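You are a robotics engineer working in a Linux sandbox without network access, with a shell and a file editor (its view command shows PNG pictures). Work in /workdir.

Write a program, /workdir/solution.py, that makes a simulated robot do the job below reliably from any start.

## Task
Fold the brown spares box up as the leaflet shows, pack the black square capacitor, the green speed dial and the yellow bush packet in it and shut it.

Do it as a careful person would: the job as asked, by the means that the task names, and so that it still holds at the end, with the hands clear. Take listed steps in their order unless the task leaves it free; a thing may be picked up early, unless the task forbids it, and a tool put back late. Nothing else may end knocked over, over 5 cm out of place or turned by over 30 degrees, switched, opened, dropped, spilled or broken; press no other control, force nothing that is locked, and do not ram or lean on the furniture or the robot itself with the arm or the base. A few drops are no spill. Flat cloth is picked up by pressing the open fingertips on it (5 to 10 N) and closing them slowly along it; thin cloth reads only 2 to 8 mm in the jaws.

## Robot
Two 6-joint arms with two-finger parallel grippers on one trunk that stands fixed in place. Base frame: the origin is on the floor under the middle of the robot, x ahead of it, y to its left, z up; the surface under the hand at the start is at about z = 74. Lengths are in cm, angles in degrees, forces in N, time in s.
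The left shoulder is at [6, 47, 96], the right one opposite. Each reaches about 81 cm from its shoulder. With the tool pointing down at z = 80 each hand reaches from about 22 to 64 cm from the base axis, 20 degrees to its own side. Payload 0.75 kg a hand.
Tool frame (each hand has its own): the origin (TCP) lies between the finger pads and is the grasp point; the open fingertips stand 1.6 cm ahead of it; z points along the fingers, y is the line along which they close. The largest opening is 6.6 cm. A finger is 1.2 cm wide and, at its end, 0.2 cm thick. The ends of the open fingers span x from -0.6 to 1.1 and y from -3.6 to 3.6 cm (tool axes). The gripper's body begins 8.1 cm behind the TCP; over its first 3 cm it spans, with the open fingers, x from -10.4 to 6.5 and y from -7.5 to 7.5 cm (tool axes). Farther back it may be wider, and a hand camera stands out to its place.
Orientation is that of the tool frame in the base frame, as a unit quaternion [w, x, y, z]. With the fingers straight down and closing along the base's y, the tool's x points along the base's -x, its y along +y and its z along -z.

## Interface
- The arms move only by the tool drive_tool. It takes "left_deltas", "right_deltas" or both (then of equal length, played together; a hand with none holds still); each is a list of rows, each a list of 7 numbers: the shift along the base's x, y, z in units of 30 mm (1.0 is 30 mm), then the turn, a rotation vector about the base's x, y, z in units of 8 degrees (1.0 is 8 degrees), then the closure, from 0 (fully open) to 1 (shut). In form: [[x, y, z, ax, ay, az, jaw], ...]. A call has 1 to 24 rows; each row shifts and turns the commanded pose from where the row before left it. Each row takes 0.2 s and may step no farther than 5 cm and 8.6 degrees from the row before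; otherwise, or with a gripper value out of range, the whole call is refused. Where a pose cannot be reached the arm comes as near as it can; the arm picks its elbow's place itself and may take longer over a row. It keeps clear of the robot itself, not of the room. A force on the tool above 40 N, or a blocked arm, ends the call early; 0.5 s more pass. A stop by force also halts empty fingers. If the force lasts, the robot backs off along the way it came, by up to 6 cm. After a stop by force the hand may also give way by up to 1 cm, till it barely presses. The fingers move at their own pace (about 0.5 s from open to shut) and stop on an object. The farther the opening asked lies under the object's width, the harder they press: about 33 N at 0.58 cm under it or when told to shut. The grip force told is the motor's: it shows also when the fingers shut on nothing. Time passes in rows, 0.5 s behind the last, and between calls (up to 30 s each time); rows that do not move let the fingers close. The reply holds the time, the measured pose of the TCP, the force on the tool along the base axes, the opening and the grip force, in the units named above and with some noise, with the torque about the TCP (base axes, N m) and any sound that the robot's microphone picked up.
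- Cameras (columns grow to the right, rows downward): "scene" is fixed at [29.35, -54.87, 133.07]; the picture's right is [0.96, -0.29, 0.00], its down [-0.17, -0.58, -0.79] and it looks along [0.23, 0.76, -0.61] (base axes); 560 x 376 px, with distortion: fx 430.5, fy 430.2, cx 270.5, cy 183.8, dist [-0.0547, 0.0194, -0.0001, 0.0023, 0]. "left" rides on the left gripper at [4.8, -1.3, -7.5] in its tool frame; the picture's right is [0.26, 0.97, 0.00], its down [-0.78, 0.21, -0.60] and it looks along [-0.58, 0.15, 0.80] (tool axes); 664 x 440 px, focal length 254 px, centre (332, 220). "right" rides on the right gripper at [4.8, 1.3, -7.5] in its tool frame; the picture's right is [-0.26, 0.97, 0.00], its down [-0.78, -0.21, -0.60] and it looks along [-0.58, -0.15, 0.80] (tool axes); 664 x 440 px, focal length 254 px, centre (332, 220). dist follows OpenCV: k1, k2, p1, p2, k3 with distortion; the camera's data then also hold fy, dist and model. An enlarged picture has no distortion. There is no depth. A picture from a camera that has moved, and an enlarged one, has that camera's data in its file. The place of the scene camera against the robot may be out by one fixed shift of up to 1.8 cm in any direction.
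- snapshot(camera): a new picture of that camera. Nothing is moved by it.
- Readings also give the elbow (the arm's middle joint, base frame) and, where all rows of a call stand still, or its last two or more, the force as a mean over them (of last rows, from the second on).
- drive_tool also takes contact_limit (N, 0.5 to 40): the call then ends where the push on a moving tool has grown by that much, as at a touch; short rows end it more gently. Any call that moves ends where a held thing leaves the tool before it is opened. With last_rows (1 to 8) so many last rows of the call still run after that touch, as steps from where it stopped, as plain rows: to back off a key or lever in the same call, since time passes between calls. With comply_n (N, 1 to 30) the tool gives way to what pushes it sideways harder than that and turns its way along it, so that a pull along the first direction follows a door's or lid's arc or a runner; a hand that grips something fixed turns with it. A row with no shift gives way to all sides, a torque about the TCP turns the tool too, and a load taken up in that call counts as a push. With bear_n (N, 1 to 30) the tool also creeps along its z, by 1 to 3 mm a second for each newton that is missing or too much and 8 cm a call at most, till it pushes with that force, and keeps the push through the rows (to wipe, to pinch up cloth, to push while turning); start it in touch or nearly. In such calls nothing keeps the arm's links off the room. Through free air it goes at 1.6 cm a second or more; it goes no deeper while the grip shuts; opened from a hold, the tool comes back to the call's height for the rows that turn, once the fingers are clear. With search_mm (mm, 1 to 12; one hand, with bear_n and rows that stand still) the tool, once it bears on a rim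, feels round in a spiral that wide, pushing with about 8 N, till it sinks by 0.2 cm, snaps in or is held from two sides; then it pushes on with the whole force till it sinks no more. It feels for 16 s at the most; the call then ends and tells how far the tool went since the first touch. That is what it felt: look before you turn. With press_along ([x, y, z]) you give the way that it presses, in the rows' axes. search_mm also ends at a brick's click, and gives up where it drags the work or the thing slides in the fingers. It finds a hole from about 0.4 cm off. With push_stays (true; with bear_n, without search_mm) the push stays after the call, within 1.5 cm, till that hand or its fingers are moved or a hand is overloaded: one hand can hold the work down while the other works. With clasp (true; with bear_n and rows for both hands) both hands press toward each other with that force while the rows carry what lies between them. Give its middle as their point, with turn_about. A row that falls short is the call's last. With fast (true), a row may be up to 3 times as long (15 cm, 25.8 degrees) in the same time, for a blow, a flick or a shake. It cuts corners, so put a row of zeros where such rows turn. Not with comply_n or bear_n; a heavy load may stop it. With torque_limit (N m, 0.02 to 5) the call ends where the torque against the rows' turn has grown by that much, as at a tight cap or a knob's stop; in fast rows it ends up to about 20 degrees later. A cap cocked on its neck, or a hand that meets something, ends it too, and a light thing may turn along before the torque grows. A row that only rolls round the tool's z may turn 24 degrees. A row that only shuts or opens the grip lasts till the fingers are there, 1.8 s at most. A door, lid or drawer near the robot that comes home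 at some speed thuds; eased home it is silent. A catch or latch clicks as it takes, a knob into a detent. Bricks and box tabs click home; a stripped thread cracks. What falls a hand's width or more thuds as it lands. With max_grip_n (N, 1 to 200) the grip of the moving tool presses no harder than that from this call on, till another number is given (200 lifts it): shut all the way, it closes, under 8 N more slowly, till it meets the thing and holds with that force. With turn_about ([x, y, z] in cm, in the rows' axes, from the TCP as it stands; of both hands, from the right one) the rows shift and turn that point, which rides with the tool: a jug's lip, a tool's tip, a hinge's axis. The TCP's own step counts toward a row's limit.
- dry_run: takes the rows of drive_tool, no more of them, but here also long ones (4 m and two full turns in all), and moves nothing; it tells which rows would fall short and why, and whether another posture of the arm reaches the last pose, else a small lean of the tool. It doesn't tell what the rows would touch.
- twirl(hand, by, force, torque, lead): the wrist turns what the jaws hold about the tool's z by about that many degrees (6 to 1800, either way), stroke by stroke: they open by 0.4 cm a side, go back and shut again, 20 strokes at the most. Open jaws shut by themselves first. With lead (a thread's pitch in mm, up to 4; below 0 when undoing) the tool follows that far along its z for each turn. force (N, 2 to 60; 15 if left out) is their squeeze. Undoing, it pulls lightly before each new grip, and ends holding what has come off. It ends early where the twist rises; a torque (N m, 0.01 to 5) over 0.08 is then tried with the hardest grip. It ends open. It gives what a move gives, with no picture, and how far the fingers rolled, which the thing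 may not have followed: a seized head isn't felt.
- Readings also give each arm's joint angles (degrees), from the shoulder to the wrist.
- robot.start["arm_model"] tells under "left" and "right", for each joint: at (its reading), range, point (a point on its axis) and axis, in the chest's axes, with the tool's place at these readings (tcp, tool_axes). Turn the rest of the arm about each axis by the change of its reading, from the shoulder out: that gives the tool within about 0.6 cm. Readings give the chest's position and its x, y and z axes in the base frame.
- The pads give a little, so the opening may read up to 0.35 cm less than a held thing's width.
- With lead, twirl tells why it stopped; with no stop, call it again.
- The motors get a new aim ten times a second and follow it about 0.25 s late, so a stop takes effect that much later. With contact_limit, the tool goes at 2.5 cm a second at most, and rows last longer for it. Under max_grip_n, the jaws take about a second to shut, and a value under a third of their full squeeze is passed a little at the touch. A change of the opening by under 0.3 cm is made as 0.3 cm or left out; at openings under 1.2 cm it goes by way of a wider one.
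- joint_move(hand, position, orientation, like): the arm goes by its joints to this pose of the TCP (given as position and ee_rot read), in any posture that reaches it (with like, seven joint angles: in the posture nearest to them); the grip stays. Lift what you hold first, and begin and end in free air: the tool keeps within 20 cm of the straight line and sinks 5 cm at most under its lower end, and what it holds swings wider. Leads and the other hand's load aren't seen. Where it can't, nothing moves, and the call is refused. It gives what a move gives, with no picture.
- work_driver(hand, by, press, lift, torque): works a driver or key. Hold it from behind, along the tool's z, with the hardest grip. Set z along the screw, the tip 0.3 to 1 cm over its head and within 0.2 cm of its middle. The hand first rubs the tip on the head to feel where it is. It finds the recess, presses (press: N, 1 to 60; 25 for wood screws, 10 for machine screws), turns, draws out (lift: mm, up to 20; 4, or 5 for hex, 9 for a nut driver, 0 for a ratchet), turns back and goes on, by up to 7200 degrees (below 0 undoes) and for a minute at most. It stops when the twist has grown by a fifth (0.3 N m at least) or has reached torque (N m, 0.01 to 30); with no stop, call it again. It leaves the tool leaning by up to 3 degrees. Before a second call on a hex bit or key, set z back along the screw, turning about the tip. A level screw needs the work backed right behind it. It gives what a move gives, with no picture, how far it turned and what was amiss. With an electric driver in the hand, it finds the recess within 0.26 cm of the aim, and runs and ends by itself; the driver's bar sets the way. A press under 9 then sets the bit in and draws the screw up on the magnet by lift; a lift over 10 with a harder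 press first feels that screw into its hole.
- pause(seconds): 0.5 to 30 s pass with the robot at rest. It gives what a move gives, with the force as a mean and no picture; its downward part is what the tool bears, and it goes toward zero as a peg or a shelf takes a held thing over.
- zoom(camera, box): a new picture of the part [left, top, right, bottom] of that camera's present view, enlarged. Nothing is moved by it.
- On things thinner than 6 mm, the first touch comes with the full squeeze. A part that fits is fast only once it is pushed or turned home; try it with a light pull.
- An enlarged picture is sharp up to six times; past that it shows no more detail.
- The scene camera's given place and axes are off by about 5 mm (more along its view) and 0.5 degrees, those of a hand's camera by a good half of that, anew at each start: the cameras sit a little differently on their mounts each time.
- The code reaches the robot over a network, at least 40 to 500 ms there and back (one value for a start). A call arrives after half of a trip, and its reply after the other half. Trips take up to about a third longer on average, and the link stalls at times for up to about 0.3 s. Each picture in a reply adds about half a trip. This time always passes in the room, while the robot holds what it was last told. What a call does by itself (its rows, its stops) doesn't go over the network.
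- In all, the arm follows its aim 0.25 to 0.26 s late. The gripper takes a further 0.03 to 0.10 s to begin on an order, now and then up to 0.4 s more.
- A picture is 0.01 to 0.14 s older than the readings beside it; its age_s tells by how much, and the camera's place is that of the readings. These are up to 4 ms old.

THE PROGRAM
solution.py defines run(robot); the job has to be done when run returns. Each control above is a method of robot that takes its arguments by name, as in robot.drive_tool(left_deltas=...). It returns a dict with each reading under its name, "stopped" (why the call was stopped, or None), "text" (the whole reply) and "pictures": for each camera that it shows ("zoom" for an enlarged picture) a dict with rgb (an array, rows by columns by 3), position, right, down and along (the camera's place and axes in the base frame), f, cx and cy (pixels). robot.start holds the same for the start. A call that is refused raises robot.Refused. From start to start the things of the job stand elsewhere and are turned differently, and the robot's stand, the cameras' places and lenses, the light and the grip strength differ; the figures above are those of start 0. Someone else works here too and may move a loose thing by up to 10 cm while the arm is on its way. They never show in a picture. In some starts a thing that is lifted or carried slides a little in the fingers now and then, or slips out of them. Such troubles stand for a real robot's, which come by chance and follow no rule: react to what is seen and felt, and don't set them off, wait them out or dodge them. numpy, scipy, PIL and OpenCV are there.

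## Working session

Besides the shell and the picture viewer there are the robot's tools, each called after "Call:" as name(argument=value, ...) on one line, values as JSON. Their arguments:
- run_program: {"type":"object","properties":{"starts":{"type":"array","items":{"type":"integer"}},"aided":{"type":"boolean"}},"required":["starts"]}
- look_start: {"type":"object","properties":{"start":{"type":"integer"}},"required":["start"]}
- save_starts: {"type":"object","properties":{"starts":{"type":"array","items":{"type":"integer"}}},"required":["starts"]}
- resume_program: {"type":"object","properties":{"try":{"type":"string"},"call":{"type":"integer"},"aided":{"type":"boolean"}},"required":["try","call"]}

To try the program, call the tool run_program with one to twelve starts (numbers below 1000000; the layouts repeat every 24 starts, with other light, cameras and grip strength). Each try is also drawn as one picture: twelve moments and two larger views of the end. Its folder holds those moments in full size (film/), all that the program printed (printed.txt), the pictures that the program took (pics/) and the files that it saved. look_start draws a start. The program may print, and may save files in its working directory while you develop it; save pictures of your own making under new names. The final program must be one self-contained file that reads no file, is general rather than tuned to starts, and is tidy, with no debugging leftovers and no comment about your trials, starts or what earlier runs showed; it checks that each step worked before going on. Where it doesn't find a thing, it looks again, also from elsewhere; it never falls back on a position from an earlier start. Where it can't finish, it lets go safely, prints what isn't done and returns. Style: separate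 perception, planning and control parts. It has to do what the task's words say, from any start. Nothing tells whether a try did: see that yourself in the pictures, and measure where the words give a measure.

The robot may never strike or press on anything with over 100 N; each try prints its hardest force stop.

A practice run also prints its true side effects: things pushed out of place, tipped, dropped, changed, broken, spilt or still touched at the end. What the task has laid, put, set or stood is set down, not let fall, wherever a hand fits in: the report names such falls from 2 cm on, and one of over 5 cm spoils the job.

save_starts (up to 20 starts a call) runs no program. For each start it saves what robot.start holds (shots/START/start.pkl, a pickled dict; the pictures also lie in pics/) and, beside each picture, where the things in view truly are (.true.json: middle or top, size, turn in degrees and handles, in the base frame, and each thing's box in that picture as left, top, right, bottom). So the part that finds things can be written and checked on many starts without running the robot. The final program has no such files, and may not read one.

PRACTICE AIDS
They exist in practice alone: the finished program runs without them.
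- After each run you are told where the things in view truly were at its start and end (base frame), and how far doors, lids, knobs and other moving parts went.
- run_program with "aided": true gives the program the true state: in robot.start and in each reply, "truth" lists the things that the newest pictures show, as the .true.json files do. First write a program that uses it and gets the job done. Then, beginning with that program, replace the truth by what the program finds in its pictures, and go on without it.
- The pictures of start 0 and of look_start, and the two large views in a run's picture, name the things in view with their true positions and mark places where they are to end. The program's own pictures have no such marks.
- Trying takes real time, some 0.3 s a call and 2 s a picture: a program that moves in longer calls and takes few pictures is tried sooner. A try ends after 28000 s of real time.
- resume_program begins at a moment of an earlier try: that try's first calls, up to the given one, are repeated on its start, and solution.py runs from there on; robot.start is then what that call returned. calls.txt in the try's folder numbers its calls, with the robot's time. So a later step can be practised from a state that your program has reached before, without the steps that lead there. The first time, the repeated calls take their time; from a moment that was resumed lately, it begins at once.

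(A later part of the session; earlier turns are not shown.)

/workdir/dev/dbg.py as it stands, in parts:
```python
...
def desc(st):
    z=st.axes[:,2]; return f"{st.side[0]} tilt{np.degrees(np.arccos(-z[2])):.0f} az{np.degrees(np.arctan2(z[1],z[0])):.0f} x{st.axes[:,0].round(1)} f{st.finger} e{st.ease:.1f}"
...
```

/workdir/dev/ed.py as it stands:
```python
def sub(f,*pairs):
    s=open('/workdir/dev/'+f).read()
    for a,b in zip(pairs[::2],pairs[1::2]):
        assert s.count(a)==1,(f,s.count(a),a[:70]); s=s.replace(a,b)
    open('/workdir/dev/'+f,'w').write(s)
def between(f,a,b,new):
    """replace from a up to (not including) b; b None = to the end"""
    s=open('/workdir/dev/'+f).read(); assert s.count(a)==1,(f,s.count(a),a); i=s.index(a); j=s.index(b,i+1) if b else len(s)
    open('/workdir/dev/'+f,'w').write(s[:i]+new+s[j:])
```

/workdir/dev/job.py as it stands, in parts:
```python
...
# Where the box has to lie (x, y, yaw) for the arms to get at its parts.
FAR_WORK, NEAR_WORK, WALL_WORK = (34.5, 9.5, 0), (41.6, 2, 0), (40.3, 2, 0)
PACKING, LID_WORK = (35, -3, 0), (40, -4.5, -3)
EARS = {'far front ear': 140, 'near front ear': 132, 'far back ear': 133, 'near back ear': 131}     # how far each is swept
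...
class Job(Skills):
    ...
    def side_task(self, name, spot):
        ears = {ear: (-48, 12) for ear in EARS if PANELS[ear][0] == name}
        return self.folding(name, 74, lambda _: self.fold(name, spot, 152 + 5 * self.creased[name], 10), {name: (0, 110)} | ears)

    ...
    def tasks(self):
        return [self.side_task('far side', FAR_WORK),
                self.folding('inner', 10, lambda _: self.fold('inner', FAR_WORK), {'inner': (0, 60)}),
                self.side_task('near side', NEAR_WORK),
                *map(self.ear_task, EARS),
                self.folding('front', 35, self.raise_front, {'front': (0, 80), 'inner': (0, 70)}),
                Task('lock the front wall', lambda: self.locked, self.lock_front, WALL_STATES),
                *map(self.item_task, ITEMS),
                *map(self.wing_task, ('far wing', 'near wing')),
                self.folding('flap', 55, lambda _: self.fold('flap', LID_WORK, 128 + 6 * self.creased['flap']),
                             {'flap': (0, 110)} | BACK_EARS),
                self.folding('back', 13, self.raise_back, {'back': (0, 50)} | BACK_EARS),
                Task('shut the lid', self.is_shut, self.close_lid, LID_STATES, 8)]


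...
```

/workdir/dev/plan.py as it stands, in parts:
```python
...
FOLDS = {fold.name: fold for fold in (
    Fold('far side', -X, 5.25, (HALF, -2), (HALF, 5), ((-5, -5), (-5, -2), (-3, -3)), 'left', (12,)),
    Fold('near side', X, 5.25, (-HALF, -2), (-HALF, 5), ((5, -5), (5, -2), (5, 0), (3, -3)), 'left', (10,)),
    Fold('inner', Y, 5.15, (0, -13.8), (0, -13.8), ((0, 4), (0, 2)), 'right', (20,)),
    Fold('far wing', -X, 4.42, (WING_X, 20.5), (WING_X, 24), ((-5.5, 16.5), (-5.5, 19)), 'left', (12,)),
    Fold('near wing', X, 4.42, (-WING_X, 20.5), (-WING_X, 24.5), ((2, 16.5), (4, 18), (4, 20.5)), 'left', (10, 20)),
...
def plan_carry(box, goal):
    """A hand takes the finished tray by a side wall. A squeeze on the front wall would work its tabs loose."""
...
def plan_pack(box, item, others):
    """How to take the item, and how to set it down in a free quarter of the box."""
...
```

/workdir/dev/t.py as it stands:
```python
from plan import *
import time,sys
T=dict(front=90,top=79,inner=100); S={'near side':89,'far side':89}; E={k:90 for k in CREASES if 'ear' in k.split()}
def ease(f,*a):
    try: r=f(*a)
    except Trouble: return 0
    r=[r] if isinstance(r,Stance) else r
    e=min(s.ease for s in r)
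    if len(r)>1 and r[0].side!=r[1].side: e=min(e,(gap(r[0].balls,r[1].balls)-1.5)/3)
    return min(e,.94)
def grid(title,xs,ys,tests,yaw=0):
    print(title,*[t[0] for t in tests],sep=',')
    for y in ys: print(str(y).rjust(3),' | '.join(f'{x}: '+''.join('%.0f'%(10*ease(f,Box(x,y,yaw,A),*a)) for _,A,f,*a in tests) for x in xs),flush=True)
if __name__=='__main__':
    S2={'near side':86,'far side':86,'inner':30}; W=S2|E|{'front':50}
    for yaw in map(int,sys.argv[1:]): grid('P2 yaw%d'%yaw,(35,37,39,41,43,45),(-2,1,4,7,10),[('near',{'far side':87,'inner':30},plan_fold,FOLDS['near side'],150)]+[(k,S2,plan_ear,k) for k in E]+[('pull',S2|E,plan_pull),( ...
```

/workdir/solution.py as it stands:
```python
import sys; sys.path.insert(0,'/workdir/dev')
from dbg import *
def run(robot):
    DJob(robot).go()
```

```bash
cd /workdir/dev; cat t7.py; cat t8.py; cat dbg.py; cat stub; cat build.py; cat S
```

```text
from t import *
from dbg import desc
A=T|S|E; W={'far wing':96}; W2=W|{'near wing':96}; F=W2|{'flap':68}
if sys.argv[1]=='a':
    for yaw in (-3,4): grid('yaw%d'%yaw,(38,40,42),(-6,-4.5,-3,-1),[('fw',A,plan_fold,FOLDS['far wing'],170),('nw',A|W,plan_fold,FOLDS['near wing'],170),('flap',A|W2,plan_fold,FOLDS['flap'],128),('lift',A|F,plan_lift),('shut',A|F|{'back':22},plan_shut),('press',A|F|{'back':88,'lid':86,'flap':94},plan_lid_press),('carry',A|F|{'back':22},lambda b:plan_carry(b,Box(40,-4.5,-3,b.angles)))],yaw)
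    for a,b in (((43.5,8,3),(35,-3,0)),((40,9,-3),(35,-3,0)),((35,-3,0),(40,-4.5,-3)),((35,-3,0),(35,9,0)),((41,-3,5),(40,-4.5,-3)),((37,-10,5),(40,-4.5,-3))): print(a,b,desc(plan_carry(Box(*a,A),Box(*b,A))))
else:
    S2={'near side':86,'far side':86,'inner':30}; W=S2|E|{'front':50}
    for yaw in (-4,3): grid('P2 yaw%d'%yaw,(38,40,42,44),(4,6,8,10,12),[('near',{'far side':87,'inner':30},plan_fold,FOLDS['near side'],150)]+[(k,S2,plan_ear,k) for k in E]+[('pull',S2|E,plan_pull),('nudge n',W,plan_nudge,'near side',93),('f',W,plan_nudge,'far side',93),('roll',W,plan_roll)],yaw)
from t import *
from dbg import desc
A=T|S|E|{'far wing':96}
fold=FOLDS['near wing']
for pose in ((40.9,-3.5,6),(40.3,-4,1)):
    box=Box(*pose,A); inward = box.axes @ fold.inward
    rims = box.rims([name for name in PANELS if fold.name in (name, PANELS[name][0])])
    for cy in (23,25):
      path = [fold.point(box, fold.pry_at, 0) - inward * 1.2, fold.point(box, fold.pry_at, 70), fold.point(box, (-WING_X,cy), 30) - inward * 1.5, fold.point(box, (-WING_X,cy), 170)]
      workers = [Stance(fold.worker, finger, [Step(p, pad_axes(inward, tilt, skew, finger, 15), OPEN) for p in path], rims) for tilt, skew, finger in product(fold.tilts, SKEWS, (1, -1))]
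      workers=[w for w in workers if w.ease>0.2]; print(pose,cy,[desc(w) for w in workers])
      res=[]
      for spot in ((2, 16.5), (4, 18), (4, 20.5),(0,16.5),(4,15.5),(5.5,16.5),(2,14.5),(0,19),(2,19)):
        for h in holders('right',box,[spot]):
            if h.ease>0.3:
                g,w=max(((gap(h.balls,w.balls),k) for k,w in enumerate(workers)))
                res.append((round(min(h.ease,(g-1.5)/3),2),spot,desc(h),'rim%.1f gap%.1f w%d'%(gap_to_points(h.balls,box.rims()),g,w)))
      for r in sorted(res,reverse=True)[:7]: print('  ',*r)
import builtins,pickle,glob,os,time as _time
import job,see,ctl,plan
from job import *
np.set_printoptions(precision=1,suppress=True,linewidth=200)
NAME={'left side':'near side','right side':'far side','left front ear':'near front ear','right front ear':'far front ear','left back ear':'near back ear','right back ear':'far back ear','front wall':'front','wall top':'top','inner wall':'inner','back wall':'back','lid':'lid','lid flap':'flap','left lid wing':'near wing','right lid wing':'far wing'}
short=lambda k:''.join(w[0] for w in k.split()) if ' ' in k else k
_files={}
def log(*a,f='log.txt'):
    for n in {f,'more.txt'}:
        if n not in _files: _files[n]=open(n,'w')
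        _files[n].write(' '.join(map(str,a))+'\n'); _files[n].flush()
def more(*a): log(*a,f='more.txt')
def desc(st):
    z=st.axes[:,2]; return f"{st.side[0]} tilt{np.degrees(np.arccos(-z[2])):.0f} az{np.degrees(np.arctan2(z[1],z[0])):.0f} x{st.axes[:,0].round(1)} f{st.finger} e{st.ease:.1f}"
class Spy:
    def __init__(s,robot):
        s.robot=robot; s.start=robot.start; s.Refused=robot.Refused; s.T={}; s.calls=0; s.time=robot.start['time']; s.shots=[]; s.take(robot.start)
    def take(s,r):
        s.live={t['name']:t for t in r.get('truth',[])}; s.T.update(s.live); s.time=r.get('time',s.time)
    def __getattr__(s,name):
        def call(**k):
            s.calls+=1; r=getattr(s.robot,name)(**k); s.take(r); return r
        return call
    def box(s):
        b=s.T['brown spares box']; box=Box(*b['centre'][:2],b['yaw'],{NAME[n[17:]]:t['now'] for n,t in s.T.items() if n[17:] in NAME}); box.tilt=b['tilt']; return box
class DEyes(Eyes):
    fits=[]
    def take(s,side):
        v=super().take(side); a=s.arms[side]
        v.pack=dict(side=side,png=cv2.imencode('.png',v.rgb)[1],eye=v.eye,axes=v.axes,f=v.focal,c=v.middle,joints=a.joints,opening=a.opening,hue=v.card_hue,call=s.robot.calls)
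        return v
    def track(s,views,box,unsure,*a):
        s.last=(views,box,unsure); s.fit=super().track(views,box,unsure,*a); s.fits.append((s.fit,s.last)); return s.fit
    def confirm(s,views,box,unsure):
        s.last=(views,box,unsure); s.fit=super().confirm(views,box,unsure); return s.fit
class DHands(Hands):
    def note(s,r):
        super().note(r); j=s.job; b=j.box
        ex=[l[:160] for l in r['text'].split('\n') if not l.startswith(('left_','right_','time','chest','truth','stops so','left j','right j'))]
        if ex: log('TXT',r['time'],ex,f='log.txt' if r['stopped'] and 'held thing' not in r['stopped'] or 'heard' in str(ex) else 'more.txt')
    def play(s,rows,**o):
        try: super().play(rows,**o)
        finally:
            b=s.job.box
            more(' ',s.robot.calls,s.robot.time,*[f"{a.side[0]}{b.local(a.tip).round(1)} F{(b.axes.T@a.force).round(0)} w{a.opening:.1f}".replace('. ',' ').replace('  ',' ') for a in rows],f"b{o['bear_n']:.0f}" if 'bear_n' in o else '',s.job.changes())
class DJob(Job):
    assist=False
    def __init__(s,robot):
        JOB[:]=[s]; s.spy=robot=Spy(robot); job.Hands,job.Eyes=DHands,DEyes; super().__init__(robot); s.hands.job=s; s.step=0; s.seen={}; s.told={}; s.aided=bool(robot.T)
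        builtins.print=lambda *a,**k:log('PRINT',s.spy.time,*a)
        off=lambda f:abs(float(os.path.basename(f)[:-4])-robot.start['time'])
        if robot.start['time']>1: log('start',robot.start['time'],robot.start['left_position'])
        for f in sorted([f for f in sorted(glob.glob("/workdir/runs/*/ck/*.pkl"))[::-1] if off(f)<0.7],key=lambda f:round(off(f),1)):
            c=pickle.load(open(f,'rb'))
            if np.allclose(c['at'],robot.start['left_position'],atol=0.08):
                for side,v in c['arms'].items(): vars(s.arms[side]).update(v)
                vars(s.eyes).update(c['eyes']); vars(s).update(c['job']); s.hands.clicks=c['clicks']; robot.T=c['T']|robot.T; robot.calls=c['calls']; log('resumed',f[14:],'step',s.step); s.resumed=True; break
    def checkpoint(s):
        s.hands.wait(0.5); os.makedirs('ck',exist_ok=True)
        pickle.dump(dict(at=s.hands.reply['left_position'],arms={k:dict(vars(a)) for k,a in s.arms.items()},eyes={k:v for k,v in vars(s.eyes).items() if k not in('robot','arms','last','fit')},
            job={k:v for k,v in vars(s).items() if k not in('spy','hands','arms','eyes','seen','told','aided','assist','views')},clicks=s.hands.clicks,T=s.spy.T,calls=s.spy.calls),open(f"ck/{s.spy.time:.1f}.pkl",'wb'))
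    def changes(s):
        if not s.aided: return ''
        b=s.spy.box(); now={short(k):f'{v:.0f}'.replace('-0','0') for k,v in b.angles.items()}|{'box':f'({b.origin[0]:.1f},{b.origin[1]:.1f},{b.yaw:.0f})','tilt':str(b.tilt)}|{i.colour:'(%.1f,%.1f,%.1f)t%s'%(*b.local(vec(*t['centre'])),t['tilt']) for i in ITEMS for t in [s.spy.T.get(i.name)] if t and 10<=s.step<=12}
        o=' '.join(f'{k}={v}' for k,v in now.items() if s.seen.get(k,'0')!=v); s.seen=now; return o
    def report(s,kind):
        views,prior,full=s.eyes.last; unsure=full if kind=='glance' else full[0]; fit=s.eyes.fit; e=fit.box
        if s.aided and kind=='look': s.spy.snapshot(camera='scene')
        t=s.spy.box() if s.aided else e
        if not hasattr(s,'offset'): s.offset=e.origin-t.origin; log('offset',s.offset[:2],*[a.error for a in s.arms.values()])
        t=t.shifted(s.offset)
        os.makedirs('views',exist_ok=True); pickle.dump(dict(kind=kind,views=[v.pack for v in views],prior=prior,unsure=full,truth=t if s.aided else None,est=e,live=list(s.spy.live),T=s.spy.T),open(f'views/{s.spy.calls:04d}.pkl','wb'))
        d=np.r_[e.origin[:2]-t.origin[:2],e.yaw-t.yaw]; o=[]; miss=np.linalg.norm(d[:2])>1.2 or abs(d[2])>4
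        for k,v in t.angles.items():
            err=e.angles[k]-v
            if abs(v-s.told.get(k,0))>2.5 or abs(err)>4 or k in unsure: o.append(f'{short(k)}={v:.0f}'+(f'({err:+.0f})' if abs(err)>=2.5 else '')); s.told[k]=v
            miss|=abs(err)>10 and not(s.step==17 and (kind=='glance' and k not in unsure or 'wing' in k))
        if kind=='look': s.checkpoint()
        log(kind[0].upper(),f'{s.spy.time:.0f}s c{s.spy.calls} q{fit.quality:.2f}/{fit.shown:.0f} ({t.origin[0]:.1f},{t.origin[1]:.1f},{t.yaw:.0f})'+(f'{d.round(1)}' if abs(d[:2]).max()>0.45 or abs(d[2])>1.5 else ''),*o,'MISS'*bool(miss),f='log.txt' if kind=='look' or unsure or miss else 'more.txt')
        if miss and s.assist:
            s.box=Box(*(t if np.linalg.norm(d[:2])>1.2 or abs(d[2])>4 else e).origin[:2],t.yaw,{k:v if abs(e.angles[k]-v)>6 else e.angles[k] for k,v in t.angles.items()})
            if kind=='look': s.checkpoint(); log('  fixed c%d'%s.spy.calls)
    def look(s,*a):
        s.eyes.fits.clear()
        try: super().look(*a)
        finally:
            if s.eyes.fits: s.eyes.fit,s.eyes.last=max(s.eyes.fits,key=lambda f:f[0].quality); s.report('look')
    def glance(s,*a):
        try: super().glance(*a)
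        finally: s.report('glance')
    def travel(s,*st):
        more('travel',*map(desc,st)); super().travel(*st)
    def go(s,last=99):
        try:
            if s.__dict__.pop('resumed',0) and 10<=s.step<=12: s.look()
            for s.step in range(s.step,min(last+1,18)):
                more('STEP',s.step); s.ensure(s.tasks()[s.step-1]) if s.step else s.find_box()
            log('END',s.spy.time)
        except Trouble as t: log('FAIL step',s.step,s.spy.time,t)
_find=job.find_item
def find(views,item,box,middle,reach):
    e=_find(views,item,box,middle,reach); j=JOB[0]; t=j.spy.T.get(item.name); o=None
    if e is not None:
        o=str(e.place[:2])
        if t: o+=str(np.r_[e.place[:2]-t['centre'][:2]-j.offset[:2]+(turn(UP,t['yaw'])@X*0.4*(item.colour=='black'))[:2],(e.yaw-t['yaw']+90)%180-90])
    if len(views)==1:
        os.makedirs('close',exist_ok=True); pickle.dump(dict(views=[views[0].pack],est=box,item=item,T=j.spy.T,offset=j.offset),open(f'close/{j.spy.calls:04d}.pkl','wb'))
    log('  item',item.colour,o,f='log.txt' if len(views)==1 else 'more.txt'); return e
job.find_item=find; JOB=[]
for n in ('drag','fold','fold_ear','nudge','pull','roll','carry','pack','lift_lid','shut','press_lid'):
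    if hasattr(Skills,n):
        def f(s,*a,n=n): log('>',n,*[getattr(x,'name',x) for x in a if type(x)!=tuple]); return getattr(Skills,n)(s,*a)
        setattr(DJob,n,f)
#!/bin/sh
printf "import sys; sys.path.insert(0,'/workdir/dev')\nfrom dbg import *\ndef run(robot):\n    DJob(robot).go()\n" > /workdir/solution.py
import re,ast
HEAD='''"""Folds the spares box, packs the three parts into it and shuts it.

The parts of this file: models of the box and the arms, planning, perception, control, and the job itself."""
import re
from collections import Counter
from collections.abc import Callable
from contextlib import suppress
from copy import copy
from dataclasses import dataclass, replace
from itertools import product, takewhile

import cv2
import numpy as np
from scipy.ndimage import gaussian_filter1d, uniform_filter1d
from scipy.optimize import minimize
from scipy.spatial.distance import cdist
from scipy.spatial.transform import Rotation
'''
parts=[]
for f in ('geom','plan','see','ctl','job'):
    lines=open(f'/workdir/dev/{f}.py').read().split('\n')
    for l in lines:
        if re.match(r'(from|import) ',l) and '*' not in l:
            for n in re.split(r',\s*',l.split('import ')[1]): assert n in HEAD,l
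    parts.append('\n'.join(l for l in lines if not re.match(r'(from|import) ',l)).strip('\n'))
src=HEAD+'\n\n'+'\n\n\n'.join(parts)+'\n'
tree=ast.parse(src)
defs=[n.name for n in ast.walk(tree) if isinstance(n,(ast.FunctionDef,ast.ClassDef))]+[t.id for n in tree.body if isinstance(n,ast.Assign) for u in n.targets for t in ast.walk(u) if isinstance(t,ast.Name)]
print('unused:',[d for d in defs if len(re.findall(r'\b'+d+r'\b',src))<2 and d!='run'])
top=[n.name for n in tree.body if hasattr(n,'name')]+[t.id for n in tree.body if isinstance(n,ast.Assign) for u in n.targets for t in ast.walk(u) if isinstance(t,ast.Name)]
print('twice:',{d for d in top if top.count(d)>1},'lines',src.count('\n'),'widest',max(map(len,src.split('\n'))))
open('/workdir/solution.py','w').write(src)
#!/bin/bash
# S run [width]: only look lines / stops of one run
cd /workdir; for d in runs/$1*; do echo "## $d"; grep -v '^G\|^PRINT.*stopped in' $d/log.txt | sed -e 's/the force on the tool passed its limit at//; s/(the readings are.*//' | cut -c1-${2:-150} | sed -z 's/\(> [^\n]*\)\n/\1 /g'; grep -A40 Traceback $d/printed.txt | tail -5; done
```

```bash
cd /workdir/dev; cat t.py; cat see.py
```

```text
from plan import *
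import time,sys
T=dict(front=90,top=79,inner=100); S={'near side':89,'far side':89}; E={k:90 for k in CREASES if 'ear' in k.split()}
def ease(f,*a):
    try: r=f(*a)
    except Trouble: return 0
    r=[r] if isinstance(r,Stance) else r
    e=min(s.ease for s in r)
    if len(r)>1 and r[0].side!=r[1].side: e=min(e,(gap(r[0].balls,r[1].balls)-1.5)/3)
    return min(e,.94)
def grid(title,xs,ys,tests,yaw=0):
    print(title,*[t[0] for t in tests],sep=',')
    for y in ys: print(str(y).rjust(3),' | '.join(f'{x}: '+''.join('%.0f'%(10*ease(f,Box(x,y,yaw,A),*a)) for _,A,f,*a in tests) for x in xs),flush=True)
if __name__=='__main__':
    S2={'near side':86,'far side':86,'inner':30}; W=S2|E|{'front':50}
    for yaw in map(int,sys.argv[1:]): grid('P2 yaw%d'%yaw,(35,37,39,41,43,45),(-2,1,4,7,10),[('near',{'far side':87,'inner':30},plan_fold,FOLDS['near side'],150)]+[(k,S2,plan_ear,k) for k in E]+[('pull',S2|E,plan_pull),('nudge n',W,plan_nudge,'near side',93),('f',W,plan_nudge,'far side',93),('roll',W,plan_roll)],yaw)
import cv2
from copy import copy
from scipy.ndimage import gaussian_filter1d, uniform_filter1d
from scipy.optimize import minimize
from plan import *

# ---------------------------------------------------------------- perception

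NAMES = list(PANELS)
HUE_STEP = 0.075        # log(green / red) of card over that of wood


def _lineage(name):
    return [name] + _lineage(PANELS[name][0]) if name else []


def _edge_samples():
    """Points along the cuts, creases and slots of the flat blank: panel, place, direction.

    The foot of each ear is left out, since the slots in the base look like it."""
    lines = [(0, vec(s * 2.9, -7.36), vec(s * 6.1, -7.36)) for s in (1, -1)]
    for index, name in reversed(list(enumerate(NAMES))):
        outline = np.array(PANELS[name][3], float)
        edges = [(index, a, b) for a, b in zip(outline, np.roll(outline, -1, 0))]
        lines += edges[:-1] if 'ear' in name.split() else edges
    panels, places, directions = [], np.zeros((0, 2)), []
    for index, a, b in lines:
        count = int(np.linalg.norm(b - a) / 0.8)
        children = [np.float32(panel[3]) for panel in PANELS.values() if panel[0] == NAMES[index]]
        for place in a + np.outer(np.arange(count) + 0.5, b - a) / max(count, 1):
            if all(cv2.pointPolygonTest(child, tuple(place), True) < -0.05 for child in children):
                panels.append(index)
                directions.append([*unit(b - a), 0])
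                places = np.vstack([places, place])
    return np.array(panels), np.c_[places, np.full(len(places), CARD / 2)], np.array(directions)


EDGE_PANEL, EDGE_PLACE, EDGE_DIRECTION = _edge_samples()
EDGE_MOVED_BY = np.array([[crease in _lineage(name) for crease in CREASES] for name in NAMES])[EDGE_PANEL]


def _half_planes(outline):
    hull = cv2.convexHull(np.float32(outline))[:, 0].astype(float)
    along = np.roll(hull, -1, 0) - hull
    outward = along[:, ::-1] * (1, -1) / np.linalg.norm(along, axis=1)[:, None]
    return outward, (outward * hull).sum(1)


PANEL_BOUNDS = [_half_planes(panel[3]) for panel in PANELS.values()]


class Shape:
    """The box's edges, faces and creases in the base frame."""

    def __init__(self, box):
        poses = panel_poses(box.angles).values()
        self.turns = np.array([box.axes @ R for R, _ in poses])
        self.shifts = np.array([box.at(*t) for _, t in poses])
        self.points = np.einsum('nij,nj->ni', self.turns[EDGE_PANEL], EDGE_PLACE) + self.shifts[EDGE_PANEL]
        self.directions = np.einsum('nij,nj->ni', self.turns[EDGE_PANEL], EDGE_DIRECTION)
        placed = list(zip(PANELS.values(), self.turns, self.shifts))
        self.faces = [np.c_[panel[3], np.full(len(panel[3]), CARD / 2)] @ R.T + t for panel, R, t in placed]
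        self.pivots = np.array([R @ vec(*panel[1], CARD / 2) + t for panel, R, t in placed[1:]])
        self.hinges = np.array([R @ panel[2] for panel, R, _ in placed[1:]])

    def faces_between(self, eye, point):
        """The faces that have the eye on one side and the point on the other."""
        return [face for face, R in zip(self.faces, self.turns) if ((eye - face[0]) @ R[:, 2]) * ((point - face[0]) @ R[:, 2]) < 0]

    def hidden_from(self, eye):
        """Which edge points lie behind another panel."""
        hidden = np.zeros(len(self.points), bool)
        for index, (R, t, (outward, bound)) in enumerate(zip(self.turns, self.shifts, PANEL_BOUNDS)):
            start, ends = (eye - t) @ R - UP * CARD / 2, (self.points - t) @ R - UP * CARD / 2
            behind = (ends[:, 2] * np.sign(start[2]) < -0.1) & (EDGE_PANEL != index)
            hits = start + (ends[behind] - start) * (start[2] / (start[2] - ends[behind, 2]))[:, None]
            hidden[behind] |= (hits[:, :2] @ outward.T < bound + 0.1).all(1)
        return hidden


def finger_hulls(width):
    """Convex pieces that enclose the fingers, in the tool frame."""
    sections = ((2.0, 0.9, 0.5), (-3.0, 2.7, 2.3)), ((-2.4, 2.7, 5.5), (-5.0, 3.2, 6.0))
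    return [np.array([(0.25 + a * half, s * (width / 2 + y), z) for z, half, back in piece for a in (1, -1) for y in (-0.3, back)])
            for piece in sections for s in (1, -1)]


def disc(size):
    return cv2.getStructuringElement(cv2.MORPH_ELLIPSE, (size, size))


class View:
    """A hand camera's picture, and where it is believed to have been taken from."""

    def __init__(self, picture, arm, mount):
        self.side, self.joints, self.rgb = arm.side, arm.joints, picture['rgb']
        self.focal, self.middle = picture['f'], vec(picture['cx'], picture['cy'])
        (read_at, read_axes), (position, axes) = forward(arm.side, arm.joints - arm.error), forward(arm.side, arm.joints)
        spin = axes @ read_axes.T
        self.eye = position + spin @ (picture['position'] - read_at) + axes @ mount[:3]
        self.axes = rotation(axes @ mount[3:]) @ spin @ frame(picture['along'], picture['down'])
        logs = np.log(self.rgb.astype(np.float32) + 6)
        self.light, self.hue = logs.mean(2), logs[..., 1] - logs[..., 0]
        smooth = cv2.GaussianBlur(logs, (0, 0), 1.2)
        self.green, self.blue = smooth[..., 1] - smooth[..., 0], smooth[..., 2] - smooth[..., 1]
        self.brown = (self.blue < -0.14) & (self.light > 4.2)
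        self.shade = smooth.mean(2) - (np.median(self.light[self.brown]) if self.brown.any() else 4.8)
        fingers = np.zeros(self.light.shape, np.uint8)
        for hull in finger_hulls(arm.opening):
            cv2.fillConvexPoly(fingers, cv2.convexHull(np.int32(self.project(hull @ axes.T + position)[0])), 1)
        grey = (self.green + self.blue > -0.38) & (self.green < 0.25)
        self.black = cv2.morphologyEx(np.uint8((self.shade < -0.55) & (grey | (fingers > 0))), cv2.MORPH_OPEN, disc(3))
        _, blobs = cv2.connectedComponents(self.black)
        from_outside = np.isin(blobs, np.r_[blobs[-1], blobs[:, 0], blobs[:, -1]]) * self.black
        self.masks = {}
        self.fingers = cv2.dilate(from_outside & cv2.dilate(fingers, disc(15)), disc(7))
        self.clear = np.float32(1 - cv2.dilate(cv2.morphologyEx(self.black, cv2.MORPH_CLOSE, disc(11)), disc(5)))
        self.clear[[0, -1]] = self.clear[:, [0, -1]] = 0

    def moved(self, change):
        """The same picture, taken to be from a place shifted and turned by this much."""
        other = copy(self)
        other.eye, other.axes = self.eye + change[:3], rotation(change[3:]) @ self.axes
        return other

    def hue_counts(self):
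        return np.histogram(cv2.GaussianBlur(self.hue, (0, 0), 2)[self.brown], 100, (-0.5, 0))[0]

    def tell_card(self, card_hue):
        """How much each pixel looks like card: 1 for card, 0 for anything else, a half where it is too dark to say."""
        self.card_hue = card_hue
        hue = cv2.GaussianBlur(self.hue, (0, 0), 1.0) - card_hue
        card = np.interp(hue / HUE_STEP, (-0.85, -0.25, 0.6, 1.2), (0, 1, 1, 0)) * np.interp(self.blue, (-0.7, -0.55, -0.14, -0.08), (0, 1, 1, 0))
        lit = np.interp(self.shade, (-0.9, -0.45), (0, 1)) * self.clear
        self.card = np.float32(0.5 + (card - 0.5) * lit)

    def project(self, points):
        """Pixels, and pixels per centimetre there."""
        local = (points - self.eye) @ self.axes
        scale = self.focal / np.maximum(local[..., 2], 0.5)
        return self.middle + local[..., :2] * scale[..., None], scale

    @staticmethod
    def sample(image, pixels, outside=0.0):
        grid = np.float32(pixels).reshape(len(pixels), -1, 2)
        return cv2.remap(image, grid, None, cv2.INTER_LINEAR, borderValue=outside).reshape(pixels.shape[:-1])

    def coloured(self, colour):
        if colour not in self.masks:
            self.masks[colour] = self.pixels_of(colour)
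        return self.masks[colour]

    def pixels_of(self, colour):
        """The pixels of this colour, judged against the browns of table and card, with their shaded borders."""
        brown = np.median(self.blue[self.brown])
        if colour == 'green':
            return np.float32(self.green > self.card_hue / 2 + 0.17) * (cv2.dilate(np.uint8(self.green > 0.3), disc(9)) > 0)
        if colour == 'yellow':
            core = (self.blue < brown - 0.3) & (self.green > self.card_hue - 0.06) | (self.blue < brown - 0.5)
        else:
            core = (self.green + self.blue > 0.6 * (self.card_hue + brown)) & (self.shade < 0.2) | (self.black > 0)
            core &= cv2.dilate(np.uint8(self.green > 0.25), disc(9)) == 0
        core = np.uint8(core & (self.fingers == 0))
        lit = cv2.morphologyEx(self.shade, cv2.MORPH_CLOSE, np.ones((25, 25))).clip(None, -0.1)
        return np.float32(core | cv2.dilate(core, disc(5)) & (self.shade < lit - 0.35) & (self.fingers == 0))

    def silhouette(self, faces):
        mask = np.zeros(self.light.shape, np.float32)
        for face in faces:
            cv2.fillPoly(mask, [np.int32(self.project(face)[0] * 8)], 1, shift=3)
        return mask


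class Sight:
    """The edge points of a shape that a view shows, with the direction across each in the picture."""

    def __init__(self, view, shape, chosen=True):
        self.view, self.shape = view, shape
        pixels, scale = view.project(shape.points)
        along = view.project(shape.points + shape.directions * 0.1)[0] - pixels
        length = np.linalg.norm(along, axis=1) + 1e-9
        shown = (view.sample(view.clear, pixels) > 0.99) & ~shape.hidden_from(view.eye) & (length > 0.02 * scale) & (scale < 60)
        shown &= chosen
        self.index = np.flatnonzero(shown)
        self.pixels, self.scale = pixels[shown], scale[shown]
        self.along = (along / length[:, None])[shown]
        self.across = self.along[:, ::-1] * (1, -1)
        self.weight = np.minimum(length / (0.1 * scale), 1)[shown]
        self.mask = view.silhouette(shape.faces)

    def profiles(self, image, offsets, outside=0.0):
        """The image across each edge, at these offsets in centimetres."""
        steps = offsets[:, None, None] * self.across[:, None, None] + vec(-0.3, -0.1, 0.1, 0.3)[:, None] * self.along[:, None, None]
        return self.view.sample(image, self.pixels[:, None, None] + steps * self.scale[:, None, None, None], outside).mean(2)

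    def polarity(self):
        """1 or -1 for points of the outline, by the side on which the box is; 0 for inner edges."""
        step = self.profiles(self.mask, vec(-0.7, -0.35, 0.35, 0.7)) @ vec(0.5, 0.5, -0.5, -0.5)
        return np.where(abs(step) > 0.7, np.sign(step), 0)

    def outline_strength(self, reach):
        """Where, within reach of each outline point, card gives way to something else."""
        offsets = np.arange(-reach - 0.8, reach + 0.81, 0.1)
        card = uniform_filter1d(self.profiles(self.view.card, offsets, 0.5), 7, axis=1)
        return offsets[8:-8], (card[:, 4:-12] - card[:, 12:-4]) * self.polarity()[:, None]

    def edge_strength(self, reach):
        """Steps in hue or light, and dark lines, within reach of each edge point; about 1 for a plain edge."""
        offsets = np.arange(-reach - 0.48, reach + 0.49, 0.06)
        light, hue = (self.profiles(image, offsets) for image in (self.view.light, self.view.hue))
        slope = lambda profile: gaussian_filter1d(profile, 2.0, order=1, axis=1) * 7
        line = np.maximum(gaussian_filter1d(light - light.mean(), 3.0, order=2, axis=1), 0) * 35
        strength = np.sqrt((slope(hue) / HUE_STEP) ** 2 + (slope(light) / 0.3) ** 2 + (line / 0.2) ** 2)
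        return offsets[8:-8], (strength * (self.profiles(self.view.clear, offsets).min(1) > 0.99)[:, None])[:, 8:-8]

    def matches(self, reach):
        """By how much each edge point is off across its edge, and how sure that is."""
        offsets, strength = self.outline_strength(reach) if reach > 0.6 else self.edge_strength(reach)
        peaks = np.zeros_like(strength)
        peaks[:, 1:-1] = strength[:, 1:-1] * ((strength[:, 1:-1] >= strength[:, 2:]) & (strength[:, 1:-1] >= strength[:, :-2]))
        best = (np.minimum(peaks, 1.5) * np.exp(-(offsets / reach) ** 2)).argmax(1)
        return offsets[best], np.clip(peaks[np.arange(len(best)), best] * 2 - 0.5, 0, 1) * self.weight

    def slopes(self, origin):
        """How each edge point moves across its edge with the box's x, y, yaw and creases, and with the camera's pose."""
        shape, view = self.shape, self.view
        points = shape.points[self.index]
        local = (points - view.eye) @ view.axes
        normal = np.c_[self.across, -(self.across * local[:, :2]).sum(1) / local[:, 2]] @ view.axes.T
        swings = np.einsum('ijk,ik->ij', np.cross(shape.hinges, points[:, None] - shape.pivots), normal) * EDGE_MOVED_BY[self.index]
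        by_box = np.c_[normal[:, :2], np.radians(np.cross(points - origin, normal)[:, 2]), np.radians(swings)]
        return by_box, -np.c_[normal, np.cross(points - view.eye, normal)]

    def agreement(self):
        """How well the picture bears the shape out: by its edges, and by the card within its outline."""
        edges = (np.minimum(self.edge_strength(0.15)[1].max(1), 1) - 0.45) @ self.weight if len(self.index) else 0.0
        scale = self.view.project(self.shape.shifts[0])[1]
        return edges + 0.5 * ((self.view.card - 0.5) * self.mask).sum() / max(scale, 6) ** 2

    def outline_found(self):
        """How many points of the outline the picture shows where they should be, and how many it could show."""
        if not len(self.index):
            return vec(0, 0)
        weight = self.weight * abs(self.polarity())
        found = (self.outline_strength(0.25)[1].max(1) > 0.3) | (self.edge_strength(0.15)[1].max(1) > 0.8)
        return vec(found @ weight, weight.sum())


def search(views, box, reach, spread):
    """The box, moved within reach (cm) and spread (degrees) to where its outline covers most card."""
    cell, half = 0.4, int((38 + reach) / 0.4)
    grid = (np.indices((2 * half + 1,) * 2).transpose(2, 1, 0) - half) * cell + box.origin[:2]
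    cards = []
    for view in views:
        pixels, scale = view.project(np.dstack([grid, np.full(grid.shape[:2], TABLE_Z)]))
        cards.append(np.float32((view.sample(view.card, pixels, 0.5) - 0.5) * np.minimum(scale / 5, 1)))
    best = (-np.inf,)
    for yaw in box.yaw + np.arange(-spread, spread + 1, 2.5):
        faces, scores = Shape(Box(*box.origin[:2], yaw, box.angles)).faces, 0
        for view, card in zip(views, cards):
            mask = np.zeros((191, 191), np.float32)
            for face in faces:
                shadow = view.eye + (face - view.eye) * (view.eye[2] - TABLE_Z) / np.maximum(view.eye[2] - face[:, 2:], 2)
                cv2.fillPoly(mask, [np.int32(((shadow - box.origin)[:, :2] / cell + 95) * 8)], 1, shift=3)
            scores = scores + cv2.matchTemplate(card, mask - cv2.GaussianBlur(mask, (0, 0), 7) * 0.85, cv2.TM_CCORR)
        _, score, _, place = cv2.minMaxLoc(scores)
        best = max(best, (score, *(box.origin[:2] + (vec(*place) - (half - 95)) * cell), yaw))
    return Box(*best[1:], box.angles)


COARSE, FINE = (2, 1.5, 1, 0.8), (0.5, 0.5, 0.3, 0.3)
VIEW_DOUBT = vec(0.25, 0.25, 0.25, 0.007, 0.007, 0.007)


class Fit:
    """The box and the cameras' poses, adjusted within their doubts till the edges match the pictures."""

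    def __init__(self, views, box, doubts, reaches, view_doubt=VIEW_DOUBT):
        start, count = np.r_[box.origin[:2], box.yaw, [box.angles[name] for name in CREASES]], 3 + len(CREASES)
        prior = 1 / np.r_[doubts, np.tile(view_doubt, len(views))] ** 2
        change = np.zeros(len(prior))
        self.box, self.views, self.information = box, views, np.zeros((len(prior),) * 2)
        for reach in reaches:
            shape, blocks = Shape(self.box), []
            for k, view in enumerate(self.views):
                sight = Sight(view, shape)
                if len(sight.index):
                    slopes = np.zeros((len(sight.index), len(prior)))
                    slopes[:, :count], slopes[:, count + 6 * k:count + 6 * k + 6] = sight.slopes(self.box.origin)
                    blocks.append((slopes, *sight.matches(reach)))
            if not blocks:
                break
            slopes, offsets, sure = map(np.concatenate, zip(*blocks))
            step = np.zeros(len(prior))
            for _ in range(4):
                weights = sure / (1 + ((offsets - slopes @ step) / (0.35 * reach)) ** 2) ** 2 / 0.3 ** 2
                self.information = slopes.T @ (slopes * weights[:, None])
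                step = np.linalg.solve(self.information + np.diag(prior), slopes.T @ (weights * offsets) - prior * change)
            change += step
            values = start + change[:count]
            self.box = Box(*values[:3], dict(zip(CREASES, values[3:])))
            self.views = [view.moved(own) for view, own in zip(views, change[count:].reshape(-1, 6))]
        found, self.shown = sum(Sight(view, Shape(self.box)).outline_found() for view in self.views)
        self.quality = found / (self.shown + 5)


def scan(views, box, name, options):
    """The box with that one of the optional angles, at this crease and beyond it, which the pictures bear out best."""
    chosen = EDGE_MOVED_BY[:, CREASES.index(name)]
    boxes = [box.folded(angles) for angles in options]
    return max(boxes, key=lambda box: sum(Sight(view, shape, chosen).agreement() for shape in [Shape(box)] for view in views))


def rescan(views, box, unsure):
    """Tries the unsure creases through their ranges."""
    span = lambda name, step: np.arange(unsure[name][0], unsure[name][1] + 1, step)
    for outer, beyond in (('front', 'inner'), ('back', 'lid')):
        if outer in unsure and beyond in unsure:
            box = scan(views, box, outer, [{outer: a, beyond: b} for a in span(outer, 5.0) for b in span(beyond, 7.0)])
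    for name in sorted(unsure, key=CREASES.index):
        box = scan(views, box, name, [{name: angle} for angle in span(name, 3.0)])
    return box


def doubts_of(box, shift, spin, bend):
    """Doubts of the box's x, y, yaw and creases; a crease that has never been bent is flat."""
    return np.r_[shift, shift, spin, [bend if abs(box.angles[name]) > 3 and name != 'top' else min(bend, 0.7) for name in CREASES]]


class Patch:
    """The part of a view round a spot on the table: which pixels have an item's colour, which may hide it,
    and how much of its setting is the brown of table or card."""

    def __init__(self, view, item, shape):
        middle, scale = view.project(item.place + UP)
        self.view, self.zoom, self.corner = view, 8 / scale, middle - 7 * scale
        grid = np.indices((112, 112)).transpose(2, 1, 0) / self.zoom + self.corner
        self.coloured = cv2.morphologyEx(view.sample(view.coloured(item.colour), grid), cv2.MORPH_CLOSE, disc(13))
        screen = np.maximum(view.silhouette(shape.faces_between(view.eye, item.place + UP)), view.fingers)
        self.shown = np.maximum(1 - view.sample(screen, grid, 1.0), self.coloured)
        ring = cv2.circle(np.zeros((112, 112), np.uint8), (56, 56), 34, 1, 12) > 0
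        self.setting = view.sample(np.float32(view.blue < np.median(view.blue[view.brown]) * 0.6), grid)[ring].mean()

    def overlap(self, item):
        """The area that the item's outline shares with its colour, and the area that the two cover together."""
        mask = np.zeros((224, 224), np.uint8)
        for part in item.parts():
            pixels = (self.view.project(part)[0] - self.corner) * self.zoom * 2 + 0.5
            cv2.fillConvexPoly(mask, cv2.convexHull(np.int32(pixels * 8)), 255, shift=3)
        mask = cv2.resize(mask, (112, 112), interpolation=cv2.INTER_AREA)
        counted, mask = self.shown * (cv2.dilate(mask, np.ones((17, 17))) > 0), mask / 255
        return vec((np.minimum(mask, self.coloured) * counted).sum(), (np.maximum(mask, self.coloured) * counted).sum())


def ridge_strength(view, item):
    """How plain the long edges of the item's top are in the picture."""
    top, across = item.parts()[0][:4], turn(UP, item.yaw) @ Y
    points = np.vstack([np.linspace(top[0], top[1], 12)[2:-2], np.linspace(top[2], top[3], 12)[2:-2]])
    pixels = view.project(points[:, None] + np.linspace(-0.3, 0.3, 5)[:, None] * across)[0]
    profiles = view.sample(view.light, pixels).reshape(2, -1, 5).mean(1)
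    return np.abs(np.diff(profiles)).sum() * (view.sample(view.coloured(item.colour), pixels).mean() > 0.5)


def fit_item(views, item, shape):
    """The item, shifted and turned till its outline matches its colour in the pictures, and how well it then does."""
    patches = [Patch(view, item, shape) for view in views]
    posed = lambda v: replace(item, place=item.place + vec(v[0], v[1], 0), yaw=v[2] * 30)

    def mismatch(v):
        shared, covered = sum(patch.overlap(posed(v)) for patch in patches)
        return -shared / (covered + 60)

    def improved(v):
        return minimize(mismatch, v, method='Nelder-Mead', options={'initial_simplex': v + 0.5 * np.eye(4, 3), 'xatol': 0.03, 'fatol': 0.002}).x

    v = improved(vec(0, 0, item.yaw / 30))
    v = improved(min((vec(v[0], v[1], yaw) for yaw in np.arange(0, 6, 0.5)), key=mismatch))
    if item.foot:
        v = min((vec(v[0], v[1], yaw) for yaw in np.arange(0, 6, 0.2)),
                key=lambda v: mismatch(v) - 0.1 * np.mean([ridge_strength(view, posed(v)) for view in views]))
    return -mismatch(v) * min(1, max(patch.setting for patch in patches) / 0.7), posed(v)


def find_item(views, item, box, middle, reach):
    """The item where the pictures show it within reach of a spot, or None."""
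    cells = np.arange(-reach, reach + 0.1, 0.5)
    grid = np.stack(np.meshgrid(cells, cells, [1.0]), -1)[:, :, 0] + vec(*middle[:2], TABLE_Z)
    votes = np.zeros(grid.shape[:2], np.float32)
    for view in views:
        mask = cv2.morphologyEx(np.uint8(view.sample(view.coloured(item.colour), view.project(grid)[0]) > 0.5), cv2.MORPH_OPEN, disc(3))
        _, blobs, stats, _ = cv2.connectedComponentsWithStats(mask)
        votes += mask * (stats[blobs, cv2.CC_STAT_AREA] < 240)
    peaks = cv2.GaussianBlur(votes, (0, 0), 3)
    peaks *= (peaks == cv2.dilate(peaks, disc(11))) & (grid[..., 1] > WORK_Y[0]) & (grid[..., 1] < WORK_Y[1])
    spots = [grid.reshape(-1, 3)[k] - UP for k in np.argsort(-peaks, axis=None)[:6] if peaks.flat[k] > 0.2]
    fits = [fit_item(views, replace(item, place=spot + UP * CARD * box.covers(spot)), Shape(box)) for spot in spots]
    match, found = max(fits, key=lambda fit: fit[0], default=(0, None))
    return found if match > 0.58 else None


class Eyes:
    """Keeps track of the box through the hand cameras."""

    def __init__(self, robot, arms):
        self.robot, self.arms = robot, arms
        self.mounts = {side: np.zeros(6) for side in arms}
        self.hues = {side: np.zeros(100) for side in arms}

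    def take(self, side):
        """A new view. The card's hue is found from the pair of peaks that wood and card make among all hues seen."""
        view = View(self.robot.snapshot(camera=side)['pictures'][side], self.arms[side], self.mounts[side])
        self.hues[side] += view.hue_counts()
        counts = gaussian_filter1d(self.hues[side], 2)
        view.tell_card(-0.5 + 0.005 * ((counts[15:] * counts[:-15]).argmax() + 15.5))
        return view

    @staticmethod
    def resect(view, box, reach, spread):
        """Where the camera was, if the box lies as believed."""
        seen = search([view], box, reach, spread)
        spin = box.axes @ seen.axes.T
        moved = view.moved(np.r_[box.at(*seen.local(view.eye)) - view.eye, rotvec(spin)])
        return Fit([moved], box, doubts_of(box, 0.01, 0.01, 0.01), COARSE + COARSE[2:] + FINE, vec(2, 2, 2, 0.1, 0.1, 0.1))

    def discover(self, views, guess):
        """The flat blank, roughly, from cameras that are not calibrated yet; None if no view shows it."""
        boxes = [search([view], guess, 22, 60) for view in views]
        found = [box for view, box in zip(views, boxes) if self.resect(view, box, 2, 2.5).quality > 0.65]
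        return Box(*np.mean([(*box.origin[:2], box.yaw) for box in found], 0)) if found else None

    def calibrate(self, views, box):
        """Finds each arm's joint errors and camera mount from views of the flat blank; None if too few show it."""
        spread = np.r_[np.radians([0.7, 0.7, 0.7, 2, 2, 2]), [0.3] * 3, np.radians([0.4] * 3)]
        prior, noise = np.diag(1 / np.r_[spread, spread, 3, 3, 0.2] ** 2), np.diag(vec(0.15, 0.15, 0.15, 0.004, 0.004, 0.004) ** 2)
        cases = []
        for view in views:
            fit = self.resect(view, box, 7, 10)
            if fit.quality > 0.65 and fit.shown > 25:
                _, tool, axes, pivots = chain(view.side, view.joints)
                slopes, first = np.zeros((6, 27)), 12 * list(self.arms).index(view.side)
                slopes[:, first:first + 6] = np.vstack([np.cross(axes, view.eye - pivots).T, axes.T])
                slopes[:, first + 6:first + 12] = np.kron(np.eye(2), tool)
                slopes[:2, 24:26], slopes[:, 26] = -np.eye(2), -np.r_[np.cross(UP, view.eye - box.origin), UP]
                error = np.r_[fit.views[0].eye - view.eye, rotvec(fit.views[0].axes @ view.axes.T)]
                weight = np.linalg.inv(np.linalg.inv(fit.information[-6:, -6:] + 1e-3 * np.eye(6)) + noise)
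                cases.append((slopes, weight, error, view.side))
        if min(sum(case[3] == side for case in cases) for side in self.arms) < 3:
            return None
        trust = np.ones(len(cases))
        for _ in range(6):
            x = np.linalg.solve(prior + sum(t * J.T @ W @ J for t, (J, W, _, _) in zip(trust, cases)),
                                sum(t * J.T @ W @ e for t, (J, W, e, _) in zip(trust, cases)))
            trust = [1 / (1 + (e - J @ x) @ W @ (e - J @ x) / 15) for J, W, e, _ in cases]
        for side, own in zip(self.arms, x[:24].reshape(2, 12)):
            self.arms[side].correct(np.degrees(own[:6]))
            self.mounts[side] = self.mounts[side] + own[6:]
        return Box(*(box.origin[:2] + x[24:26]), box.yaw + np.degrees(x[26]))

    def track(self, views, box, guesses):
        """The box as it is now. Each guess gives the range of angles of the creases that may have been bent."""
        fits, sides = [], {name: (60, 100) for name in SIDES if box.angles[name] > 50}
        for reach, spread in ((4, 10), (15, 40)):
            for unsure in guesses:
                angles = box.angles | {name: (low + high) / 2 for name, (low, high) in unsure.items() if not low <= box.angles[name] <= high}
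                found = search(views, box.folded(angles), reach, spread)
                fit = Fit(views, found, doubts_of(found, 2, 5, 4), COARSE[1:] + FINE[:2])
                found = rescan(fit.views, fit.box.folded(angles), sides | unsure)
                fits.append(Fit(views, found, doubts_of(found, 1, 2, 3), FINE))
            best = max(fits, key=lambda fit: fit.quality)
            if best.quality > 0.8:
                break
        return best

    def confirm(self, views, box, unsure):
        """The box as views from close by show it, if it is still about where it was."""
        found, doubts = box.folded({name: max(box.angles[name], 25) for name in unsure}), doubts_of(box, 0.7, 2.5, 1.5)
        if unsure:
            doubts[[3 + CREASES.index(name) for name in unsure]] = 15
            fit = Fit(views, found, doubts, COARSE[1:] + FINE)
            views, found = fit.views, rescan(fit.views, fit.box, unsure)
        fit = Fit(views, found, doubts_of(found, 0.5, 1.5, 1.5), FINE if unsure else COARSE[2:] + FINE)
        fit.box = fit.box.folded({name: angle for name, angle in box.angles.items() if name not in unsure})
        return fit
```

```bash
cd /workdir/dev; cat > t9.py <<'EOF'
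from t import *
S2={'near side':86,'far side':86,'inner':30}; W=S2|E|{'front':50}
for yaw in map(int,sys.argv[1:]): grid('yaw%d'%yaw,(39,40,41,42,43),(6,7.5,9,10.5),[('near',{'far side':87,'inner':30},plan_fold,FOLDS['near side'],150)]+[(k,S2,plan_ear,k) for k in E]+[('pull',S2|E,plan_pull),('nudge n',W,plan_nudge,'near side',93),('f',W,plan_nudge,'far side',93),('roll',W,plan_roll)],yaw)
EOF
(python t9.py -7 -3 > o1.txt &  python t9.py 0 4 > o2.txt; wait); cat o1.txt o2.txt
```

```text
yaw-7,near,near front ear,near back ear,far front ear,far back ear,pull,nudge n,f,roll
  6 39: 099990994 | 40: 799990995 | 41: 999890995 | 42: 999890995 | 43: 999880995
7.5 39: 099896995 | 40: 699896995 | 41: 999896995 | 42: 999896895 | 43: 999896895
  9 39: 099897995 | 40: 699897895 | 41: 999897895 | 42: 999897885 | 43: 999897885
10.5 39: 099897895 | 40: 599897795 | 41: 999897785 | 42: 999897675 | 43: 999797665
yaw-3,near,near front ear,near back ear,far front ear,far back ear,pull,nudge n,f,roll
  6 39: 099890995 | 40: 599890995 | 41: 999890995 | 42: 999890995 | 43: 999890995
7.5 39: 099895995 | 40: 599895995 | 41: 999895995 | 42: 999895995 | 43: 999895795
  9 39: 099898995 | 40: 499897895 | 41: 999897795 | 42: 999897795 | 43: 999697795
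10.5 39: 099897895 | 40: 499897885 | 41: 999797785 | 42: 999597575 | 43: 999297465
yaw0,near,near front ear,near back ear,far front ear,far back ear,pull,nudge n,f,roll
  6 39: 099890995 | 40: 399890995 | 41: 999890995 | 42: 999890995 | 43: 999790995
7.5 39: 099895995 | 40: 399895995 | 41: 999895995 | 42: 999795895 | 43: 999495795
  9 39: 099899895 | 40: 399899895 | 41: 999798795 | 42: 999498795 | 43: 899098695
10.5 39: 099898795 | 40: 399798795 | 41: 999398695 | 42: 999098575 | 43: 999097465
yaw4,near,near front ear,near back ear,far front ear,far back ear,pull,nudge n,f,roll
  6 39: 099890995 | 40: 399890995 | 41: 999790995 | 42: 999390995 | 43: 999090995
7.5 39: 099895995 | 40: 399795995 | 41: 999395995 | 42: 999094895 | 43: 999094795
  9 39: 099697795 | 40: 499397795 | 41: 999098795 | 42: 899098695 | 43: 899098795
10.5 39: 099397695 | 40: 499098695 | 41: 899098695 | 42: 899098575 | 43: 899099475
```

```bash
cd /workdir/dev; python - <<'EOF'
from ed import *
sub('job.py',"FAR_WORK, NEAR_WORK, WALL_WORK = (34.5, 9.5, 0), (41.6, 2, 0), (40.3, 2, 0)\nPACKING, LID_WORK = (35, -3, 0), (40, -4.5, -3)","FAR_WORK, WALL_WORK, PACKING, LID_WORK = (34.5, 9.5, 0), (41.7, 8.6, -3), (35, -3, 0), (40, -4.5, -3)","self.side_task('near side', NEAR_WORK)","self.side_task('near side', WALL_WORK)")
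EOF
cat > t10.py <<'EOF'
from t import *
from dbg import desc
A=T|S|E
if sys.argv[1]=='a':
  for a in ((34.5,9.5,0),(33,11,5),(36,7,-6)):
    ang={'far side':87,'inner':30}; g=Box(41.7,8.6,-3,ang); print(a,'drag',ease(plan_drag,Box(*a,ang),g))
  for ang in ({'far side':87,'inner':30,'near side':87},{'far side':87,'inner':30,'near side':87}|E,{'far side':87,'inner':20,'near side':87,'front':50}|E):
    for a in ((41,5.5,0),(44,9,5),(39,9,-3),(42,12,2)): print(len(ang),a,ease(plan_drag,Box(*a,ang),Box(41.7,8.6,-3,ang)),end='; ')
    print()
  for a in ((41.7,8.6,-3),(43,10,3),(40.5,7,-7)): print(a,desc(plan_carry(Box(*a,A),Box(35,-3,0,A))),[ease(plan_look,Box(*a,A),*f) for f in (((-2,4),40),((0,0),43),((0,12),43))])
  print([ease(plan_look,Box(35,-3,0,A),*f) for f in (((-2,4),40),((0,0),43),((0,12),43))])
else:
  box=Box(35,-3,0,A)
  for y in (-21,-17,-13,-8):
    o=[]
    for x in (52,60,68):
      s=''
      for it,yaw in ((0,0),(0,60),(1,120),(2,90),(2,30)):
        item=replace(ITEMS[it],place=vec(x,y,74),yaw=yaw)
        try: t,p=plan_pack(box,item,[]); s+=t.side[0]+'%.0f '%(10*min(t.ease,.9))
        except Trouble: s+='-- '
      o.append(f'{x}: {s}')
    print(y,*o,flush=True)
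EOF
(python t10.py a > o1.txt &  python t10.py b > o2.txt; wait); cat o1.txt o2.txt
```

```text
(34.5, 9.5, 0) drag 0.94
(33, 11, 5) drag 0.94
(36, 7, -6) drag 0.94
3 (41, 5.5, 0) 0.94; 3 (44, 9, 5) 0.94; 3 (39, 9, -3) 0.94; 3 (42, 12, 2) 0.94; 
7 (41, 5.5, 0) 0.7178677804427706; 7 (44, 9, 5) 0.8319586725076634; 7 (39, 9, -3) 0.9134799976566323; 7 (42, 12, 2) 0.5908073826667143; 
8 (41, 5.5, 0) 0.6538522610027937; 8 (44, 9, 5) 0.6308273691863295; 8 (39, 9, -3) 0.9104026011246098; 8 (42, 12, 2) 0.3614900284140141; 
(41.7, 8.6, -3) l tilt0 az0 x[-0.1 -1.  -0. ] f0 e1.2 [0.94, 0.94, 0.94]
(43, 10, 3) r tilt24 az93 x[ 0.  -0.9 -0.4] f0 e1.3 [0.94, 0.94, 0.94]
(40.5, 7, -7) l tilt0 az0 x[-0.1 -1.  -0. ] f0 e1.2 [0.94, 0.94, 0.94]
[0.94, 0.94, 0.94]
-21 52: -- -- -- -- --  60: -- -- -- -- --  68: -- -- -- -- -- 
-17 52: r0 -- -- r0 --  60: -- -- -- -- --  68: -- -- -- -- -- 
-13 52: r7 r7 r9 r9 r6  60: r2 r0 r2 r2 r2  68: -- -- -- -- -- 
-8 52: r9 r9 r9 r9 r9  60: r8 r9 r9 r8 r9  68: r1 r1 -- r1 -- 
```

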